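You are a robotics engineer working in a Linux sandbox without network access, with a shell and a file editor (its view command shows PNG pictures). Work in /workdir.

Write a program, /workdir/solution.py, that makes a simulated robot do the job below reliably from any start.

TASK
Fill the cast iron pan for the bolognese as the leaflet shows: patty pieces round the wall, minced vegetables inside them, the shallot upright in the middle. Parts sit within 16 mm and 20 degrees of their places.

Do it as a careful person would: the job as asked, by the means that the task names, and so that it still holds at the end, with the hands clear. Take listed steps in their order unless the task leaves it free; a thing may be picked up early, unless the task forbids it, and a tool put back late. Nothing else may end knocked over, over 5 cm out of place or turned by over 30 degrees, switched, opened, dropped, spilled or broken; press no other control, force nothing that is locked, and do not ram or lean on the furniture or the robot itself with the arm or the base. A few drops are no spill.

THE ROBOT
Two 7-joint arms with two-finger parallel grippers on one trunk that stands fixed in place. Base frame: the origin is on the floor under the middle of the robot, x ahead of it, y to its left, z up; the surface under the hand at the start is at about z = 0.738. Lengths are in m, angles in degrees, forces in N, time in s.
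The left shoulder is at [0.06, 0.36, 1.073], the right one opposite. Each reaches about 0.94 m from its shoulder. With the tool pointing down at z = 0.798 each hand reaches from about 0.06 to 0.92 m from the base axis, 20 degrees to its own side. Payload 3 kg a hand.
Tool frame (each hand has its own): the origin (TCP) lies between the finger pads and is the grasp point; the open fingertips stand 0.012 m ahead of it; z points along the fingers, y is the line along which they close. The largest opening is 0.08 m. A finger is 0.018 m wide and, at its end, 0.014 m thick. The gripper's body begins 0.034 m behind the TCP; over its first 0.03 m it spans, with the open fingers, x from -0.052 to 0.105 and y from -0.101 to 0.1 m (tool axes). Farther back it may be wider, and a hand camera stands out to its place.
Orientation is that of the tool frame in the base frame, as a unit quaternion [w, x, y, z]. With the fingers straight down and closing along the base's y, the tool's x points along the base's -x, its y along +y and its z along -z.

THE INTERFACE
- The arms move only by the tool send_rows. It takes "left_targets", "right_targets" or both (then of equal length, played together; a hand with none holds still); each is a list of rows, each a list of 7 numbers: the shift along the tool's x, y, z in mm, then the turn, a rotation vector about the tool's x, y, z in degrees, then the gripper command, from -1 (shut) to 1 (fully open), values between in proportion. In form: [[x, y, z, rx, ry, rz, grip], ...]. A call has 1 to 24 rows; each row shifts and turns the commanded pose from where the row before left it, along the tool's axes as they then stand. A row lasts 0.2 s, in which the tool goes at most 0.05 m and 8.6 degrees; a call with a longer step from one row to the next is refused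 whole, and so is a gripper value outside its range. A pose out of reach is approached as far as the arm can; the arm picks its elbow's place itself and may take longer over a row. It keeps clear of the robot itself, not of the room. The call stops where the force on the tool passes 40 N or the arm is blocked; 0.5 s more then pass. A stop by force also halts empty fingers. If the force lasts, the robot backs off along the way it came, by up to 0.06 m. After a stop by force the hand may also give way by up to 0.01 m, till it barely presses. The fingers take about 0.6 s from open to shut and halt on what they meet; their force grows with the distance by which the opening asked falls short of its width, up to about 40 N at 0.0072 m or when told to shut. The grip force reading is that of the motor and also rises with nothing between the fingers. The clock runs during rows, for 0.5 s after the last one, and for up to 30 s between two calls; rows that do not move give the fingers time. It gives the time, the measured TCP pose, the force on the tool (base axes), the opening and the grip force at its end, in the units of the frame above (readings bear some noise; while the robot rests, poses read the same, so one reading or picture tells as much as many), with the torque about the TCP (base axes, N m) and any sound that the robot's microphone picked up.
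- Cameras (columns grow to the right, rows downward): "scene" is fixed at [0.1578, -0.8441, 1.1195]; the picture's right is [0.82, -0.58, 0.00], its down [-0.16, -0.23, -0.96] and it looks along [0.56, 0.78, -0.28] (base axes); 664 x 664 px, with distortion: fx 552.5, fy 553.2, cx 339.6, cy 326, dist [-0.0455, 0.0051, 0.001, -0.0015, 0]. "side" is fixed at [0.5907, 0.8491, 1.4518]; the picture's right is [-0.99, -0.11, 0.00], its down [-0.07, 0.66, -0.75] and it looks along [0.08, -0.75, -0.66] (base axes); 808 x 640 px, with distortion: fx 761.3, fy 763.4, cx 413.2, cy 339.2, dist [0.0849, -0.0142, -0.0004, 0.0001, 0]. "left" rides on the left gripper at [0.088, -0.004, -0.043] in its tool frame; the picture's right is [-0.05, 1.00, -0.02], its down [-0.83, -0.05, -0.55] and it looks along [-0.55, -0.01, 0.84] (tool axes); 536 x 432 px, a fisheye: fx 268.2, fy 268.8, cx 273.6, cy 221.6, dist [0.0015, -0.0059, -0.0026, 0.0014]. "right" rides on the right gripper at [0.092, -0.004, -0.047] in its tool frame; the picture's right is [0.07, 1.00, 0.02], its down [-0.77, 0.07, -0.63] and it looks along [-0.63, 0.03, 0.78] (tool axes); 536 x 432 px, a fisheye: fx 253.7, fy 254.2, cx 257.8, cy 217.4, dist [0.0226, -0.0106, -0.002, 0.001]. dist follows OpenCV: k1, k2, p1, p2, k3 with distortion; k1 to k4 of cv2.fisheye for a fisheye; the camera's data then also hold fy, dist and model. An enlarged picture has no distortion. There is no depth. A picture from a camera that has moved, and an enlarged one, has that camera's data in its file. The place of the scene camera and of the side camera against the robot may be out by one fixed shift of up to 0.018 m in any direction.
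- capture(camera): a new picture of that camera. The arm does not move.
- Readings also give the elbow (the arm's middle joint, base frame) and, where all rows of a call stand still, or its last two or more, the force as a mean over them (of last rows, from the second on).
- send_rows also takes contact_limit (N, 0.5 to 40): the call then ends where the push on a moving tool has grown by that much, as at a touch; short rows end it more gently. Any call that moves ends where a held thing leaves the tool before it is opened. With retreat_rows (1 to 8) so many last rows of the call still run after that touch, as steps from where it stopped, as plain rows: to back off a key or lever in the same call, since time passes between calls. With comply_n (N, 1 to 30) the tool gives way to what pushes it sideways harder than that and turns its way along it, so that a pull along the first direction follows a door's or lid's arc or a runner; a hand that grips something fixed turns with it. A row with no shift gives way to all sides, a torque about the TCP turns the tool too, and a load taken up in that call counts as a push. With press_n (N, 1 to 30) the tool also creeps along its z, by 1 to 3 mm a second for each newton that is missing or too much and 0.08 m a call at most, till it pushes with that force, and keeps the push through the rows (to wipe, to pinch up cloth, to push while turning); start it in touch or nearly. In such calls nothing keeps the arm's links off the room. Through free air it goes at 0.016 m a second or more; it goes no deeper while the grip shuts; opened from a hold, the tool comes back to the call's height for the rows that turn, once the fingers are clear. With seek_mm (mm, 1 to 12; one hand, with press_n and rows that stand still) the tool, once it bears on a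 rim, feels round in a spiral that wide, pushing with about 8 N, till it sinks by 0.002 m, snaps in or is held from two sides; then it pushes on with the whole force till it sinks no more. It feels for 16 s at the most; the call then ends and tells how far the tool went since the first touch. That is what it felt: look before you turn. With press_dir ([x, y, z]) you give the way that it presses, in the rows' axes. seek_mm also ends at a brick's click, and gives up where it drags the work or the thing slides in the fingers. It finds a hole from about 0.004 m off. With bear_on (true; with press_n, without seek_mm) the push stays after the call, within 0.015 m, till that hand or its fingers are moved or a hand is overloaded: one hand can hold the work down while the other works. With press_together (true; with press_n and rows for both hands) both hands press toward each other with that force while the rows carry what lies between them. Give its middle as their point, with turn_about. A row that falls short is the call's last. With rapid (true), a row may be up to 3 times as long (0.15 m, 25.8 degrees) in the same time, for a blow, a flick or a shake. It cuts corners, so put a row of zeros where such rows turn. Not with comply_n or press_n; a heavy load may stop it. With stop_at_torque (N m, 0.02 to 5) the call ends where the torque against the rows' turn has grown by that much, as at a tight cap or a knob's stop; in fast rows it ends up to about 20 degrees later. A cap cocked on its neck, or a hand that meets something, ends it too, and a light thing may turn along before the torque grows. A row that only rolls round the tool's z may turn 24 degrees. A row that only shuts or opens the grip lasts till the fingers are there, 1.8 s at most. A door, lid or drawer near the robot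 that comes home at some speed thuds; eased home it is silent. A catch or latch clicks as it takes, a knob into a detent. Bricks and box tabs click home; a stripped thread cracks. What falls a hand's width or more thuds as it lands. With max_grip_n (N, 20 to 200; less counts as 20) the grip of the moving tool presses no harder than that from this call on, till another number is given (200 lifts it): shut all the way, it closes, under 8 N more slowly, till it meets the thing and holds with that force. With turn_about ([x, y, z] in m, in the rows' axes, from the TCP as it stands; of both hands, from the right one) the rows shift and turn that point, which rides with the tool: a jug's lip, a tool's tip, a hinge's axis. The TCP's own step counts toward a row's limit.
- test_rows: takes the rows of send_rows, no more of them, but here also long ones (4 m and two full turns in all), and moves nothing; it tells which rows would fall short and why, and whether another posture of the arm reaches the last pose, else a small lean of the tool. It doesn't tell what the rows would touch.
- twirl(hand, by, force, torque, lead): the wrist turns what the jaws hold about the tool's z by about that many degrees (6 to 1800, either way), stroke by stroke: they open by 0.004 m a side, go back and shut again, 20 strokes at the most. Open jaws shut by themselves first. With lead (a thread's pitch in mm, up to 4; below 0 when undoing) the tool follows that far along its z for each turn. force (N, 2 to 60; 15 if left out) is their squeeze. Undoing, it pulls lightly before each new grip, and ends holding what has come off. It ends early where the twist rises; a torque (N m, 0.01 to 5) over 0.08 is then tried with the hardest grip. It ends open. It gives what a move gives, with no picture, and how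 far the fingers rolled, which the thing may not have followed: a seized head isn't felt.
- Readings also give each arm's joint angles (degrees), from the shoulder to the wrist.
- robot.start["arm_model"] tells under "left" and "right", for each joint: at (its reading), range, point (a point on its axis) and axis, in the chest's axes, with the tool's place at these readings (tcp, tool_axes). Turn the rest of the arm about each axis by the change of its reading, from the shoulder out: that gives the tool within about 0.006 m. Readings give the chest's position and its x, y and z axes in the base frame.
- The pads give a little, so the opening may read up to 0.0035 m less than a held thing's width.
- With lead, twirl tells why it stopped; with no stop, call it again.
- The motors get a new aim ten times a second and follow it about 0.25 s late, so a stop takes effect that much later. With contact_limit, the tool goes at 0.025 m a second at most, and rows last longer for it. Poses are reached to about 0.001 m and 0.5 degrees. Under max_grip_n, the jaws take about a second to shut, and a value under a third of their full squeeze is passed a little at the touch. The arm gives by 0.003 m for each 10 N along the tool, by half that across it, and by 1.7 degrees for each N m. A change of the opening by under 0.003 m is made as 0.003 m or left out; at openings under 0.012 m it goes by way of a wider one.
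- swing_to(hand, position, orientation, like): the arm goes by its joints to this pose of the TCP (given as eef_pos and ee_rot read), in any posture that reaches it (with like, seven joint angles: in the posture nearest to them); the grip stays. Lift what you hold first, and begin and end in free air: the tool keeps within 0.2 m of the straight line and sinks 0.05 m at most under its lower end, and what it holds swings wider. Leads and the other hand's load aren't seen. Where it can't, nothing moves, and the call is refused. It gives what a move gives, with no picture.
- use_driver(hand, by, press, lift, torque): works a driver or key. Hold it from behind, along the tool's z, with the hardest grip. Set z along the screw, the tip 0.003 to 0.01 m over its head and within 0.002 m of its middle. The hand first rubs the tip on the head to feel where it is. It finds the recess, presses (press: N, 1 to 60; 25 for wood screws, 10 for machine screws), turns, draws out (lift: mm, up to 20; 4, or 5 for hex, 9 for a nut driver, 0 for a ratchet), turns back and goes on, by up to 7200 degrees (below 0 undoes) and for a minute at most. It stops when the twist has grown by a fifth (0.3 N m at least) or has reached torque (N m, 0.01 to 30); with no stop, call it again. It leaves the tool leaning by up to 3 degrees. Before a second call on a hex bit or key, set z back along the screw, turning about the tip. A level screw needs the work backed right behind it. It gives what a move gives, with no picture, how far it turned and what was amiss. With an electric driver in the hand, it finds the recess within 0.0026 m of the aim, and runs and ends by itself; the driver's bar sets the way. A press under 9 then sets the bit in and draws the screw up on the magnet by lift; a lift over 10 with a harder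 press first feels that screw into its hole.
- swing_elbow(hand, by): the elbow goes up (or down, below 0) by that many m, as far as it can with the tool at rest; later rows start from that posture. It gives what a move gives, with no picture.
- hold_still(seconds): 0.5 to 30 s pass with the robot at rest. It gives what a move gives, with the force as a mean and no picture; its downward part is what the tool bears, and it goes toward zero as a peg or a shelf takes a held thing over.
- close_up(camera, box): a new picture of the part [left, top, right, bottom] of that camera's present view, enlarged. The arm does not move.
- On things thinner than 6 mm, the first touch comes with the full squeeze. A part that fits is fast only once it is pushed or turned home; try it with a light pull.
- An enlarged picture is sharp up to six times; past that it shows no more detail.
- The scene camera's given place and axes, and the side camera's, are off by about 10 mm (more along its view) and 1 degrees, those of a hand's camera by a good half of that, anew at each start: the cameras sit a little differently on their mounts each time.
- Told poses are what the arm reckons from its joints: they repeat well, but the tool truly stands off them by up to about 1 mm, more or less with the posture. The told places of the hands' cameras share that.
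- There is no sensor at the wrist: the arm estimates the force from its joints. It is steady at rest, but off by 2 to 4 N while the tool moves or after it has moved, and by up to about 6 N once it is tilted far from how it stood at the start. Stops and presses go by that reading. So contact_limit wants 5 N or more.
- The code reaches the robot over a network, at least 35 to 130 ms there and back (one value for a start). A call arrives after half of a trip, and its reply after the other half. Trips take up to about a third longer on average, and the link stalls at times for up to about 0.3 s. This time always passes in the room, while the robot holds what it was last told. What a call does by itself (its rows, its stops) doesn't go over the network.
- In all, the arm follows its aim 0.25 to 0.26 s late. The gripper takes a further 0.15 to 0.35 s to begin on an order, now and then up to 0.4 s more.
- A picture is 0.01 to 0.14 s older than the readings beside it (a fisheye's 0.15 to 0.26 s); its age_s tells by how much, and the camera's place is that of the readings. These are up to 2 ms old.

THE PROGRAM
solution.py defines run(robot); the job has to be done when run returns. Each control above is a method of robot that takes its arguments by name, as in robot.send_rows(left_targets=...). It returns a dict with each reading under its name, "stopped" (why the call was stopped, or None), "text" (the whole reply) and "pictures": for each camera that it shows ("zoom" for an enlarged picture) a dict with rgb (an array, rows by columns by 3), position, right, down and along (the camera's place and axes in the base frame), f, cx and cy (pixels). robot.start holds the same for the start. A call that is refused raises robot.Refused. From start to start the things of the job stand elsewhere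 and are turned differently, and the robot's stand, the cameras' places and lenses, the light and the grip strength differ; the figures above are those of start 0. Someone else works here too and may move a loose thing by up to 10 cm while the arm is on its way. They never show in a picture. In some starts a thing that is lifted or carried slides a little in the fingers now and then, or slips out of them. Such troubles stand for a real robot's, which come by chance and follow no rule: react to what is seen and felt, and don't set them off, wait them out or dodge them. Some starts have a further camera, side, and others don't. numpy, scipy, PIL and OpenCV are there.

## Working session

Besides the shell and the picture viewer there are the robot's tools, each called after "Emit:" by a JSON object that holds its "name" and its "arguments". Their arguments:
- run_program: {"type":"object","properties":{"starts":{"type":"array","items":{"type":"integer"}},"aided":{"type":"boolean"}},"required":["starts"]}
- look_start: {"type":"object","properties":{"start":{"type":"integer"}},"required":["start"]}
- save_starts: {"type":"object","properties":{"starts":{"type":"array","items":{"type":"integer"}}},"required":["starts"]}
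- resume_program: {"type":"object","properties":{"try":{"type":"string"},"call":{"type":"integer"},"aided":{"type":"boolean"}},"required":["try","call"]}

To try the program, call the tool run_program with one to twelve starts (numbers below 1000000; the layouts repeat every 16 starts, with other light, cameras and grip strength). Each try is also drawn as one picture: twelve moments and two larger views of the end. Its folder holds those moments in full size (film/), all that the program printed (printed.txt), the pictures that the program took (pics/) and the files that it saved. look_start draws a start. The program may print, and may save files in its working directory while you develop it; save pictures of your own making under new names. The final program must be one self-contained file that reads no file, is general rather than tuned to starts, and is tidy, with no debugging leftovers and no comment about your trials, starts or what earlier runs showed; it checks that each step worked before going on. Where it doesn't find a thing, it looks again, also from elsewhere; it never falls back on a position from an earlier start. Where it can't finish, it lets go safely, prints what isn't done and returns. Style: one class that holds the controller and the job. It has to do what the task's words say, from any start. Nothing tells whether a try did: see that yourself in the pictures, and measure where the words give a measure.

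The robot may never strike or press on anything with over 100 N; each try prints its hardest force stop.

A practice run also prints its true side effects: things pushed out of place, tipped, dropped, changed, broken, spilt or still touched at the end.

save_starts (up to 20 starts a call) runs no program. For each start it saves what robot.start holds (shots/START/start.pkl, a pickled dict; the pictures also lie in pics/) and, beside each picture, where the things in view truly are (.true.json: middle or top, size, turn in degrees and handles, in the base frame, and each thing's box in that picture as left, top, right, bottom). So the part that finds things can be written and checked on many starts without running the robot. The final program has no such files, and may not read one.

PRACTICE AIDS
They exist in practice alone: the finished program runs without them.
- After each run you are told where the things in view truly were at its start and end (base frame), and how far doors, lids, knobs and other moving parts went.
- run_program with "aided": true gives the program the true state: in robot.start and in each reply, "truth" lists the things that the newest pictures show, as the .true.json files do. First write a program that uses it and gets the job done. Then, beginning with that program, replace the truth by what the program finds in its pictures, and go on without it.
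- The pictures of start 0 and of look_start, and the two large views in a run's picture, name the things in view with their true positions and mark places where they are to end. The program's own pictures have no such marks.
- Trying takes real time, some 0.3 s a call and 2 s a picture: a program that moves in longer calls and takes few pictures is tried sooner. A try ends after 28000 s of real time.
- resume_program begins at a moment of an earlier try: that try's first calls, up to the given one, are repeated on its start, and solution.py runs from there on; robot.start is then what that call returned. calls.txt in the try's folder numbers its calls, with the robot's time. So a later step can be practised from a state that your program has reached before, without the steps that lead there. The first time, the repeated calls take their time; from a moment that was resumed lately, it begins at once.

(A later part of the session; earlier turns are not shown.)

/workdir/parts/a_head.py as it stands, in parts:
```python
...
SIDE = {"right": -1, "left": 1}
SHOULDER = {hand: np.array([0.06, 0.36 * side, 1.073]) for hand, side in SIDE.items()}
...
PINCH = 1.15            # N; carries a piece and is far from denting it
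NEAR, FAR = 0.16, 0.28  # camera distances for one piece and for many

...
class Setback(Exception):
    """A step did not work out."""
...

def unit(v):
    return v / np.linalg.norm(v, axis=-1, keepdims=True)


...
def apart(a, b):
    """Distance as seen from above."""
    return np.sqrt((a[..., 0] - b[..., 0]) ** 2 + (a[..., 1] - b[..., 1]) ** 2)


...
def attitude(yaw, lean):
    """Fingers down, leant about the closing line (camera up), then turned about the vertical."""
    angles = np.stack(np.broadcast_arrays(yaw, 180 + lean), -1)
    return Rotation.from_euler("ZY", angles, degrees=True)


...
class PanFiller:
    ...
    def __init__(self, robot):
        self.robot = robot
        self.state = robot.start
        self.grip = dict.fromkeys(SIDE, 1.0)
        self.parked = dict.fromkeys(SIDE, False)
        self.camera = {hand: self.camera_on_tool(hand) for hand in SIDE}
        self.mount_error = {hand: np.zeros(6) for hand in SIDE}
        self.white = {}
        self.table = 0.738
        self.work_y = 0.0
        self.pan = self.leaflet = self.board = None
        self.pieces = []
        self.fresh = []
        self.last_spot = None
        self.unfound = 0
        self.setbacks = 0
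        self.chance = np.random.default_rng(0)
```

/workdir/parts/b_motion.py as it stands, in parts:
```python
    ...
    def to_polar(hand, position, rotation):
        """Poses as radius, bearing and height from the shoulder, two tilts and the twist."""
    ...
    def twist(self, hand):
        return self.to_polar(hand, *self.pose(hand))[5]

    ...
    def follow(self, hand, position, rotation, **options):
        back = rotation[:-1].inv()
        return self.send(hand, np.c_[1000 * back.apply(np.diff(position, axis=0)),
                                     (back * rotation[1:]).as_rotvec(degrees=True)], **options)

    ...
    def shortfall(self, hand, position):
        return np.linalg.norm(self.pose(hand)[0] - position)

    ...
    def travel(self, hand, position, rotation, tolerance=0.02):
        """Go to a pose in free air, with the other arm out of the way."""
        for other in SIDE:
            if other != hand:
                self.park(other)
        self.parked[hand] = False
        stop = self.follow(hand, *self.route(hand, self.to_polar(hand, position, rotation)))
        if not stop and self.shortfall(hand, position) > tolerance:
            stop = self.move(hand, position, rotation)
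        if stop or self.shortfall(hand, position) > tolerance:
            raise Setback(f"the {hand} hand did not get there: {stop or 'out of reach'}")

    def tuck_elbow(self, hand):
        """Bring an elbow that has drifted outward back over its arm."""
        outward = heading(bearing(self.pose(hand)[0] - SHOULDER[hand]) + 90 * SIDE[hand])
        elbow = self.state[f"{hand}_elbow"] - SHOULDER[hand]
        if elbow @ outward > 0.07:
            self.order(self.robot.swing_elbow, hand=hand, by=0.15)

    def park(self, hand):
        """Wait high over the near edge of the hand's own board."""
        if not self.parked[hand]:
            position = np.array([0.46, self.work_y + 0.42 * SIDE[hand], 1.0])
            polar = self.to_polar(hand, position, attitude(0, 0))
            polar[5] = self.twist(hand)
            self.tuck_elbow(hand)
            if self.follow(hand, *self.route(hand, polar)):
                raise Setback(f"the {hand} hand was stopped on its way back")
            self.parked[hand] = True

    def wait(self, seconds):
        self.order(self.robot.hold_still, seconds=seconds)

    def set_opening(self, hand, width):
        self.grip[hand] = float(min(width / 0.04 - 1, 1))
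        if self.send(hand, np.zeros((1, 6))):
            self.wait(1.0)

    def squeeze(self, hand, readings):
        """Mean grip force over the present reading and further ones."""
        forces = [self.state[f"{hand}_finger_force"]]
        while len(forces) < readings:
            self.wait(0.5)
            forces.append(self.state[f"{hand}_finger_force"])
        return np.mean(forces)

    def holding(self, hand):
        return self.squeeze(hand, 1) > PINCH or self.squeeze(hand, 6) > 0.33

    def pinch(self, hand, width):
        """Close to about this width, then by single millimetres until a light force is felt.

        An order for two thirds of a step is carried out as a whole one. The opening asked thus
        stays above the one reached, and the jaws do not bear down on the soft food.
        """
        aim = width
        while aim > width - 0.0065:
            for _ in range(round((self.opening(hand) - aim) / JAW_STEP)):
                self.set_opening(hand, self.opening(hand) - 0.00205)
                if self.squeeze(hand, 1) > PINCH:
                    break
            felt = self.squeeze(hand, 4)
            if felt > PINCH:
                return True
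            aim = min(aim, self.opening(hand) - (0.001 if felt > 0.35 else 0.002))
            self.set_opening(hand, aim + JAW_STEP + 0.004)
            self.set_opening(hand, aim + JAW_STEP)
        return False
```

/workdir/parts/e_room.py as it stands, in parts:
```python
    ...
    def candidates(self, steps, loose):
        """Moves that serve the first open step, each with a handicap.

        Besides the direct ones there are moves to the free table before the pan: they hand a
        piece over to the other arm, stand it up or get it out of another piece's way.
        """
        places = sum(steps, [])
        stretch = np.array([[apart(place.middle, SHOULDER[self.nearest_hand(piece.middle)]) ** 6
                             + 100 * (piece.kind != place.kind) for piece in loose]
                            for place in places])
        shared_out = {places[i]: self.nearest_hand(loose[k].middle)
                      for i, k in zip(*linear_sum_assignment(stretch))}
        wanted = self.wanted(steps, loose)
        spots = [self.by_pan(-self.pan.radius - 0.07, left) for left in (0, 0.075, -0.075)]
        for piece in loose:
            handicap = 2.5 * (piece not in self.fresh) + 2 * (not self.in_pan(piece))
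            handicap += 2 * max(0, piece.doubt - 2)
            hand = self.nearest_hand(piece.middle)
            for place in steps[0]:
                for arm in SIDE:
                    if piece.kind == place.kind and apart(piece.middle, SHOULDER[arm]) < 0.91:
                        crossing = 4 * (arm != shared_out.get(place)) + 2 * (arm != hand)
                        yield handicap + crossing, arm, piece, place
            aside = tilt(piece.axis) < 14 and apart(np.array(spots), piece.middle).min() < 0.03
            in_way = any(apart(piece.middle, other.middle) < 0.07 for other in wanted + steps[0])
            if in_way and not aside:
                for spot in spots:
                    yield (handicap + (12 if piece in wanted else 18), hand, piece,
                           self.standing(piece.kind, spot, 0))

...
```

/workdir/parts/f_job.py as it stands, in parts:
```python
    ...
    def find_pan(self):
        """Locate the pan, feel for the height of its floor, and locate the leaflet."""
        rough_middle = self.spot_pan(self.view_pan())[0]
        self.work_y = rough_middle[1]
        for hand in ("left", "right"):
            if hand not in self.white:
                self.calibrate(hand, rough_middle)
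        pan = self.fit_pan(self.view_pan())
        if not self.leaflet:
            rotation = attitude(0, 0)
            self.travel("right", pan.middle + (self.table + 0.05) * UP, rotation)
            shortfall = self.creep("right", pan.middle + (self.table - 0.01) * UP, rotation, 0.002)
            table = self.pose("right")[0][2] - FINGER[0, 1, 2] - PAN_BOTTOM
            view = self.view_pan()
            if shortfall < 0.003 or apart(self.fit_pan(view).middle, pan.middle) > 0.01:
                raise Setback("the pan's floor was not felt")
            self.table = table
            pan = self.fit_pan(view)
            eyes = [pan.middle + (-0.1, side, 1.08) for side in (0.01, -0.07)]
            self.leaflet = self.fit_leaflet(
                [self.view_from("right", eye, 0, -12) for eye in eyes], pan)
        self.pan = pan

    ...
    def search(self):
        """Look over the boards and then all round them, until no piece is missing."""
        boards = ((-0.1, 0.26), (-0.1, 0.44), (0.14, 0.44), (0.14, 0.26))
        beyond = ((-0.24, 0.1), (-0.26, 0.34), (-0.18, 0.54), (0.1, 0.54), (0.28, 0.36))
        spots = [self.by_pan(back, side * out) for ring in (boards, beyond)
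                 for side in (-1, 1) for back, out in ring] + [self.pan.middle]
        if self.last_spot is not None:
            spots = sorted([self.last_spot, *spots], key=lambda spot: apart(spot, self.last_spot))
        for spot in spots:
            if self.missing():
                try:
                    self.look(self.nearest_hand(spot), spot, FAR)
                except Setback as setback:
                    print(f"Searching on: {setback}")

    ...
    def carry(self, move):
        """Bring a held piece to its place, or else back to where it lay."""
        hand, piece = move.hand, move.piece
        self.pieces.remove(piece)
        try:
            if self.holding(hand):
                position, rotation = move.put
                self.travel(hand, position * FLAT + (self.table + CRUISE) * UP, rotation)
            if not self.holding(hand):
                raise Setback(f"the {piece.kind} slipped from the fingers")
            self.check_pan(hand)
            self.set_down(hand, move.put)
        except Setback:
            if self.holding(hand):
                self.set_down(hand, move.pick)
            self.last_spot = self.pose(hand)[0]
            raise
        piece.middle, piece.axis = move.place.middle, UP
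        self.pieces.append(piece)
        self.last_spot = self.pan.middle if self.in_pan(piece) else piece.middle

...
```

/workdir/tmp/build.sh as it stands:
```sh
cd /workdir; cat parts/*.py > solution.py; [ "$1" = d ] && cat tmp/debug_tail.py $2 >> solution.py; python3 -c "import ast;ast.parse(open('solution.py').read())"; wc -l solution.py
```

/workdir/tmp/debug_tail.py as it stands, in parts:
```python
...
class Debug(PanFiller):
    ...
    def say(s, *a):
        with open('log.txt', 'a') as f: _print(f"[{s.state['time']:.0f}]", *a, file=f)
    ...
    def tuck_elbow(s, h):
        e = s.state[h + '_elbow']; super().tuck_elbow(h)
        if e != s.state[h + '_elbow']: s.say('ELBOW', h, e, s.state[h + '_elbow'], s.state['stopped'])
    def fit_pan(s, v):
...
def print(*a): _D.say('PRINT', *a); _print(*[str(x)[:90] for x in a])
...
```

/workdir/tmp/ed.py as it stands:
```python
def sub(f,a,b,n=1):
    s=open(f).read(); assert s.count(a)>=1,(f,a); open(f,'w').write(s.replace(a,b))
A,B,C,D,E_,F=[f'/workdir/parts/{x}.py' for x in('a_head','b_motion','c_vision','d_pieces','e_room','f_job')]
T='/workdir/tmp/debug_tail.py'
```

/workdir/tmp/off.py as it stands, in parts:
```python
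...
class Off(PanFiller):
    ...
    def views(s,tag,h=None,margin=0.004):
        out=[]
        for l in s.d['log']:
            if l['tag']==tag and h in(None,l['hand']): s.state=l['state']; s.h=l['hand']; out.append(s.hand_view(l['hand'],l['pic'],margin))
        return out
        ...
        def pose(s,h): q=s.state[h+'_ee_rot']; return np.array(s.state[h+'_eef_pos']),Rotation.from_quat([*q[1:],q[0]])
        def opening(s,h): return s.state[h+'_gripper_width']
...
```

```bash
cd /workdir/tmp; python3 - <<'E'
from ed import *
sub(B,'''        self.parked[hand] = False
        stop = self.follow(''','''        self.parked[hand] = False
        if self.shortfall(hand, position) > 0.2:
            self.tuck_elbow(hand)
        stop = self.follow(''')
sub(B,"if elbow @ outward > 0.07:","if elbow @ outward > 0.4 * elbow[2]:")
sub(B,'''        """Wait high over the near edge of the hand's own board."""
        if not self.parked[hand]:
            position = np.array([0.46, self.work_y + 0.42 * SIDE[hand], 1.0])
            polar = self.to_polar(hand, position, attitude(0, 0))
            polar[5] = self.twist(hand)
            self.tuck_elbow(hand)
''','''        """Wait high up and drawn in, where the other hand never works."""
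        if not self.parked[hand]:
            self.tuck_elbow(hand)
            polar = (0.39, 23 * SIDE[hand], 1.0, 0, 0, self.twist(hand))
''')
sub(A,"        self.work_y = 0.0\n","")
sub(F,"        self.work_y = rough_middle[1]\n","")
sub(B,'''        """Close to about this width, then by single millimetres until a light force is felt.

        An order for two thirds of a step is carried out as a whole one. The opening asked thus
        stays above the one reached, and the jaws do not bear down on the soft food.
        """
        aim = width
''','''        """Close to about this width, then little by little until a light force is felt.

        An order for two thirds of a step is carried out as a whole one. The opening asked thus
        stays above the one reached, and the jaws do not bear down on the soft food. The more a
        piece yields, the less force is taken to be enough.
        """
        aim, enough = width, PINCH
''')
sub(B,'''            if felt > PINCH:
                return True
            aim = min(aim, self.opening(hand) - (0.001 if felt > 0.35 else 0.002))
''','''            if felt > enough:
                return True
            enough *= 0.72 if felt > TOUCH else 1
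            aim = min(aim, self.opening(hand) - (0.0009 if felt > TOUCH else 0.0015))
''')
sub(B,"self.squeeze(hand, 6) > 0.33","self.squeeze(hand, 6) > TOUCH")
sub(A,"NEAR, FAR =","TOUCH = 0.33            # N; more than empty jaws read on average\nNEAR, FAR =")
sub(A,'''def unit(v):''','''# A picture that the arithmetic cannot make sense of is a setback like any other.
TROUBLES = (Setback, ValueError, IndexError, RuntimeError, cv2.error)


def unit(v):''')
sub(F,'''        self.wait(1.0)
        views.append(self.close_up''','''        if self.shortfall(hand, position) < 0.03:
            raise Setback(f"the {hand} hand could not step aside")
        self.wait(1.0)
        views.append(self.close_up''')
sub(F,'''                except Setback as setback:
                    print(f"Searching''','''                except TROUBLES as setback:
                    print(f"Searching''')
sub(F,"        except Setback:\n            if self.holding","        except TROUBLES:\n            if self.holding")
sub(F,'''            except Setback as setback:
                print(f"Trying again''','''            except TROUBLES as setback:
                print(f"Trying again''')
sub(E_,'''            for place in steps[0]:
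                for arm in SIDE:
                    if piece.kind == place.kind and apart(piece.middle, SHOULDER[arm]) < 0.91:
                        crossing = 4 * (arm != shared_out.get(place)) + 2 * (arm != hand)
                        yield handicap + crossing, arm, piece, place
''','''            arms = [arm for arm in SIDE if apart(piece.middle, SHOULDER[arm]) < 0.91
                    and piece.middle[1] * SIDE[arm] > -0.28]
            for place, arm in product(steps[0], arms):
                if piece.kind == place.kind:
                    crossing = 4 * (arm != shared_out.get(place)) + 2 * (arm != hand)
                    yield handicap + crossing, arm, piece, place
''')
sub(T,"if e != s.state[h + '_elbow']: s.say('ELBOW', h, e, s.state[h + '_elbow'], s.state['stopped'])","if e != s.state[h + '_elbow']: s.say('ELBOW', h, e, s.state[h + '_elbow'], s.state['stopped'], (1000 * (s.pose(h)[0] - p)).round(1), s.state[h + '_finger_force'])")
sub(T,"e = s.state[h + '_elbow']; super()","e = s.state[h + '_elbow']; p = s.pose(h)[0]; super()")
E
sh build.sh d; cat ../parts/c_vision.py
```

```text
1412 solution.py
    # ---------------------------------------------------------------- pictures

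    @staticmethod
    def remounted(view, error):
        """The view with its camera shifted and turned on its bracket."""
        axes = Rotation.from_rotvec(error[3:]).as_matrix() @ view.axes
        return Record(**{**vars(view), "eye": view.eye + error[:3] @ view.axes, "axes": axes})

    @staticmethod
    def as_view(picture):
        return Record(
            rgb=picture["rgb"].astype(np.float32), eye=np.array(picture["position"]),
            axes=np.array([picture[key] for key in ("right", "down", "along")]),
            focal=np.array([picture["f"], picture.get("fy", picture["f"])]),
            middle=np.array([picture["cx"], picture["cy"]]),
            fisheye=picture["dist"] if picture.get("model") == "fisheye" else None)

    @staticmethod
    def project(view, points):
        local = (points - view.eye) @ view.axes.T
        slope = local[..., :2] / np.maximum(local[..., 2:], 1e-3)
        if view.fisheye is not None:
            radius = np.linalg.norm(slope, axis=-1, keepdims=True) + 1e-9
            angle = np.arctan(radius)
            slope = slope * angle * np.polyval([*view.fisheye[::-1], 1], angle ** 2) / radius
        return np.clip(slope * view.focal + view.middle, -5000, 5000).astype(np.float32)

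    def camera_on_tool(self, hand):
        """A hand's camera with its place and axes in the tool frame."""
        camera = self.as_view(self.robot.start["pictures"][hand])
        position, rotation = self.pose(hand)
        camera.eye = rotation.inv().apply(camera.eye - position)
        camera.axes = rotation.inv().apply(camera.axes)
        return camera

    def hand_view(self, hand, picture, finger_margin):
        """A hand camera's picture, with a mask of what the lens and the fingers leave free."""
        view = self.remounted(self.as_view(picture), self.mount_error[hand])
        view.free = np.ones(view.rgb.shape[:2], np.uint8)
        if view.fisheye is not None:
            rows, columns = np.indices(view.free.shape) - view.middle[::-1, None, None]
            view.free[np.hypot(rows, columns) > 0.51 * view.free.shape[1]] = 0
        position, rotation = self.pose(hand)
        for low, high in FINGER + (0, self.opening(hand) / 2, 0):
            box = np.where(list(np.ndindex(2, 2, 2)), low - finger_margin, high + finger_margin)
            for corners in (box, box * (1, -1, 1)):
                pixels = self.project(view, position + rotation.apply(corners)).astype(np.int32)
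                cv2.fillConvexPoly(view.free, cv2.convexHull(pixels), 0)
        return view

    def capture(self, hand):
        margin = 0.004 if self.mount_error[hand].any() else 0.012
        return self.hand_view(hand, self.robot.capture(camera=hand)["pictures"][hand], margin)

    def close_up(self, hand, spot, half_angle):
        position, rotation = self.pose(hand)
        camera = self.remounted(self.camera[hand], self.mount_error[hand])
        half = int(camera.focal[0] * np.radians(half_angle))
        middle = self.project(camera, rotation.inv().apply(spot - position)).astype(int)
        middle = np.clip(middle, half, np.array(camera.rgb.shape[1::-1]) - half)
        reply = self.robot.close_up(camera=hand, box=np.r_[middle - half, middle + half].tolist())
        return self.hand_view(hand, reply["pictures"]["zoom"], 0.002)

    def plan_view(self, view, middle, half, step, angle=0.0, normal=UP):
        """The picture redrawn on a square in space, its columns running along that angle."""
        axes = np.array([heading(angle), np.cross(normal, heading(angle))])
        ticks = np.arange(-half, half, step)
        points = middle + ticks[None, :, None] * axes[0] + ticks[:, None, None] * axes[1]
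        pixels = self.project(view, points)
        rgb = cv2.remap(view.rgb, pixels, None, cv2.INTER_LINEAR, borderMode=cv2.BORDER_REPLICATE)
        seen = cv2.remap(view.free, pixels, None, cv2.INTER_NEAREST) > 0
        return Record(rgb=rgb, seen=seen, points=points, axes=axes, normal=normal, step=step,
                      eye=view.eye)

    @staticmethod
    def on_plan(plan, points):
        """Where these points show in a plan view, in its pixels."""
        corner, normal, rays = plan.points[0, 0], plan.normal, points - plan.eye
        hits = plan.eye + rays * ((corner - plan.eye) @ normal / (rays @ normal))[..., None]
        return (hits - corner) @ plan.axes.T / plan.step

    @staticmethod
    def detail(plan, widest):
        """Fine structure of a plan view, free of its brightness."""
        grey = np.log(plan.rgb.mean(-1) + 0.15 * plan.rgb.mean() + 2)
        return np.clip(128 + 160 * (blur(grey, 0.7) - blur(grey, widest)), 0, 255).astype(np.uint8)

    @staticmethod
    def chroma(rgb):
        level = np.log(rgb + 0.02 * rgb.max(-1, keepdims=True) + 1)
        return level[..., [0, 2]] - level[..., [1]]

    def white_of(self, plans):
        """The colour that a white board has in these plan views of it."""
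        pixels = np.vstack([plan.rgb[plan.seen] for plan in plans])
        pixels = pixels[pixels.sum(1) >= np.median(pixels.sum(1))]
        blueness = self.chroma(pixels) @ (-1, 1)
        white = np.median(pixels[blueness >= np.percentile(blueness, 70)], axis=0)
        return white / white.mean()

    def matches(self, first, second):
        """The same corners in two plan views, as points on their plane."""
        images = [self.detail(plan, 12) for plan in (first, second)]
        shared = grown(first.seen & second.seen, -12).astype(np.uint8)
        here = cv2.goodFeaturesToTrack(blur(images[0], 1.2), 120, 0.02, 7, mask=shared, blockSize=9)
        if here is None:
            return np.zeros((2, 0, 3))
        window = dict(winSize=(25, 25), maxLevel=3)
        there, found, _ = cv2.calcOpticalFlowPyrLK(*images, here, None, **window)
        back, refound, _ = cv2.calcOpticalFlowPyrLK(*images[::-1], there, None, **window)
        good = (found & refound > 0) & (np.linalg.norm(here - back, axis=-1) < 0.5)
        return first.points[0, 0] + np.array([here[good], there[good]]) @ first.axes * first.step

    def fit_mount(self, views):
        """The bracket error that makes views taken from one spot agree."""
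        middle = views[0].eye * FLAT + (self.table + 0.025) * UP
        error = np.zeros(6)

        def disagreement(guess, pairs):
            gaps = []
            for pair in pairs:
                hits = []
                for view, rays in pair:
                    view = self.remounted(view, guess)
                    rays = rays @ view.axes
                    hits.append(view.eye + rays * (middle[2] - view.eye[2]) / rays[:, 2:])
                gaps.append((hits[0] - hits[1])[:, :2].ravel())
            return 1000 * np.concatenate(gaps)

        for loss in ("soft_l1", "cauchy", "cauchy"):
            moved = [self.remounted(view, error) for view in views]
            plans = [self.plan_view(view, middle, 0.24, 0.001) for view in moved]
            pairs = [[(views[i], (points - moved[i].eye) @ moved[i].axes.T)
                      for i, points in zip((0, k), self.matches(plans[0], plans[k]))]
                     for k in range(1, len(views))]
            if sum(len(pair[0][1]) >= 8 for pair in pairs) < 2:
                raise Setback("too little in view to calibrate a hand camera")
            fit = least_squares(disagreement, error, args=(pairs,), loss=loss, f_scale=0.5,
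                                x_scale=0.01)
            error = fit.x
        if np.median(abs(fit.fun)) > 0.8:
            raise Setback("a hand camera's calibration does not fit")
        return error

    def stereo(self, views, middle, half, step):
        """Plan views of a pair, and the point in space that each pixel of the first shows."""
        baseline = views[1].eye - views[0].eye
        first, second = plans = [self.plan_view(view, middle, half, step, bearing(baseline))
                                 for view in views]
        images = [self.detail(plan, 6) for plan in plans]
        matcher = cv2.StereoSGBM_create(
            -48, 128, 5, P1=200, P2=1000, disp12MaxDiff=1, preFilterCap=63, uniquenessRatio=10,
            speckleWindowSize=150, speckleRange=1, mode=cv2.STEREO_SGBM_MODE_HH)
        padded = [np.pad(image, ((0, 0), (80, 48)), constant_values=128) for image in images]
        shift = matcher.compute(*padded)[:, 80:-48].astype(np.float32) / 16
        rows, columns = np.indices(shift.shape, np.float32)
        warped = cv2.remap(images[1], columns - shift, rows, cv2.INTER_LINEAR)
        seen = cv2.remap(second.seen.astype(np.uint8), columns - shift, rows, cv2.INTER_NEAREST)
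        a, b = (image - blur(image, 3) for image in (images[0], warped))
        likeness = blur(a * b, 3) / np.sqrt(blur(a * a, 3) * blur(b * b, 3) + 16)
        sure = (likeness > 0.5) & (shift > -48) & first.seen & (seen > 0)
        span = np.linalg.norm(baseline)
        depth = span / np.maximum(span + shift * step, 0.1 * span)
        points = first.eye + (first.points - first.eye) * depth[..., None]
        return Record(plans=plans, points=points, sure=sure, step=step)

    # ---------------------------------------------------------------- pan and leaflet

    def rim_level(self, radius):
        return self.table + RIM_HEIGHT * radius

    def redness(self, view, points):
        """Log of the red channel at rows and columns of points (the iron has least); NaN unseen."""
        pixels = self.project(view, points)
        red = np.log(blur(view.rgb[..., 0], 0.7) + 0.15 * view.rgb[..., 0].mean() + 1)
        seen = cv2.remap(view.free, pixels, None, cv2.INTER_NEAREST) > 0
        return np.where(seen, cv2.remap(red, pixels, None, cv2.INTER_LINEAR), np.nan)

    def spot_pan(self, view):
        """Rough middle and radius of the best dark circle of a pan's size."""
        step = 0.003
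        plan = self.plan_view(view, np.array([0.68, 0, self.rim_level(0.14)]), 0.54, step)
        red = self.redness(view, plan.points)
        slopes = [np.clip(np.nan_to_num(slope), -0.15, 0.15) for slope in np.gradient(blur(red, 1))]
        offsets = np.indices((121, 121)) - 60.0
        distance = np.hypot(*offsets) + 1e-9
        found = []
        for radius in np.arange(0.12, 0.166, 0.004):
            ring = abs(distance - radius / step) < 1.5
            score = sum(cv2.filter2D(slope, -1, ring * offset / distance / ring.sum())
                        for slope, offset in zip(slopes, offsets))
            score[abs(plan.points[..., 0] - 0.68) > 0.25] = 0
            found.append((score.max(), plan.points.reshape(-1, 3)[score.argmax()], radius))
        return max(found, key=lambda circle: circle[0])[1:]

    def rim_points(self, view, middle, radius, reach):
        """Edge points near a supposed rim, for the directions in which it is in view."""
        spokes = heading(np.arange(0, 360, 2.0))
        middle = middle * FLAT + (self.rim_level(radius) - 0.002) * UP
        radii = radius + np.arange(-reach, reach, 0.0005)
        red = self.redness(view, middle + spokes[:, None] * radii[:, None])
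        rise = red[:, 6:] - red[:, :-6]
        usable = ~np.isnan(rise).any(1) & (spokes @ (view.eye - middle) < radius)
        return middle + spokes[usable] * radii[3 + rise[usable].argmax(1), None]

    def fit_pan(self, view):
        """The pan's middle, radius and handle angle in a view from above."""
        middle, radius = self.spot_pan(view)
        for reach in (0.02, 0.01, 0.008):
            edge = self.rim_points(view, middle, radius, reach)
            if len(edge) < 70:
                raise Setback("the pan is not in view")
            fit = least_squares(lambda x: 1000 * (apart(edge[:, :2], x[:2]) - x[2]),
                                [*middle[:2], radius], loss="cauchy", f_scale=100 * reach)
            middle, radius = fit.x * FLAT, fit.x[2]
        if np.mean(abs(fit.fun) < 1.5) < 0.55:
            raise Setback("the pan's rim is not found")
        radius += RIM_BEVEL
        return Record(middle=middle, radius=radius, angle=self.handle_angle(view, middle, radius))

    def handle_angle(self, view, middle, radius):
        """Bearing of the right handle: where two dark loops stand opposite each other."""
        angles = np.arange(-180, 180, 0.5)
        outward, across = heading(angles)[:, None], heading(angles + 90)[:, None]
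        middle = middle + (self.rim_level(radius) - 0.006) * UP

        def along_loop(growth):
            legs = [(out, side * (0.23 + growth)) for out in (1.07, 1.1, 1.13) for side in (-1, 1)]
            bar = [(1.19 + growth, side) for side in np.linspace(-0.16, 0.16, 9)]
            out, side = radius * np.array(legs + bar).T[..., None]
            return self.redness(view, middle + out * outward + side * across)

        contrast = np.minimum(along_loop(-0.08), along_loop(0.08)) - along_loop(0)
        score = np.clip(np.nan_to_num(contrast), -0.2, 0.5).mean(1).reshape(2, -1).sum(0)
        return angles[gaussian_filter(score, 2, mode="wrap").argmax()]

    def fit_leaflet(self, views, pan):
        """The slanting card behind the pan: the middle of its foot, its axes and half width."""
        middle = pan.middle + (0.28, 0, self.table + 0.06)
        scan = self.stereo(views, middle, 0.36, 0.0015)
        points = scan.points[scan.sure]
        points = points[(abs(points[:, 2] - self.table - 0.1) < 0.085)
                        & (apart(points, pan.middle) > pan.radius + 0.01)
                        & (apart(points, middle) < 0.32)]
        if len(points) < 500:
            raise Setback("the leaflet is not in view")
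        triples = points[self.chance.integers(len(points), size=(3, 400))]
        normals = unit(np.cross(triples[1] - triples[0], triples[2] - triples[0]) + 1e-12)
        close = abs(points @ normals.T - dot(triples[0], normals)) < 0.004
        card = points[close[:, np.argmax(close.sum(0) * (abs(abs(normals[:, 2]) - 0.6) < 0.3))]]
        normal = np.linalg.svd(card - card.mean(0), full_matrices=False)[2][2]
        normal *= np.sign(normal[2])
        across = unit(np.cross(normal, UP))
        slope = np.cross(across, normal)
        foot = card.mean(0) - slope * (card[:, 2].mean() - self.table) / slope[2]
        ends = []
        for outward in (across, -across):
            marks = np.percentile((card - foot) @ outward, 99) + np.arange(-0.04, 0.03, 0.001)
            grid = foot + marks[:, None, None] * outward + np.linspace(0.01, 0.1)[:, None] * slope
            rgb = cv2.remap(views[0].rgb, self.project(views[0], grid), None, cv2.INTER_LINEAR)
            warmth = np.median(self.chroma(rgb) @ (1, -1), axis=1)
            ends.append(foot + outward * marks[3 + np.argmax(warmth[6:] - warmth[:-6])])
        return Record(foot=np.mean(ends, 0), axes=np.array([across, slope, normal]),
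                      half=apart(*ends) / 2)
```

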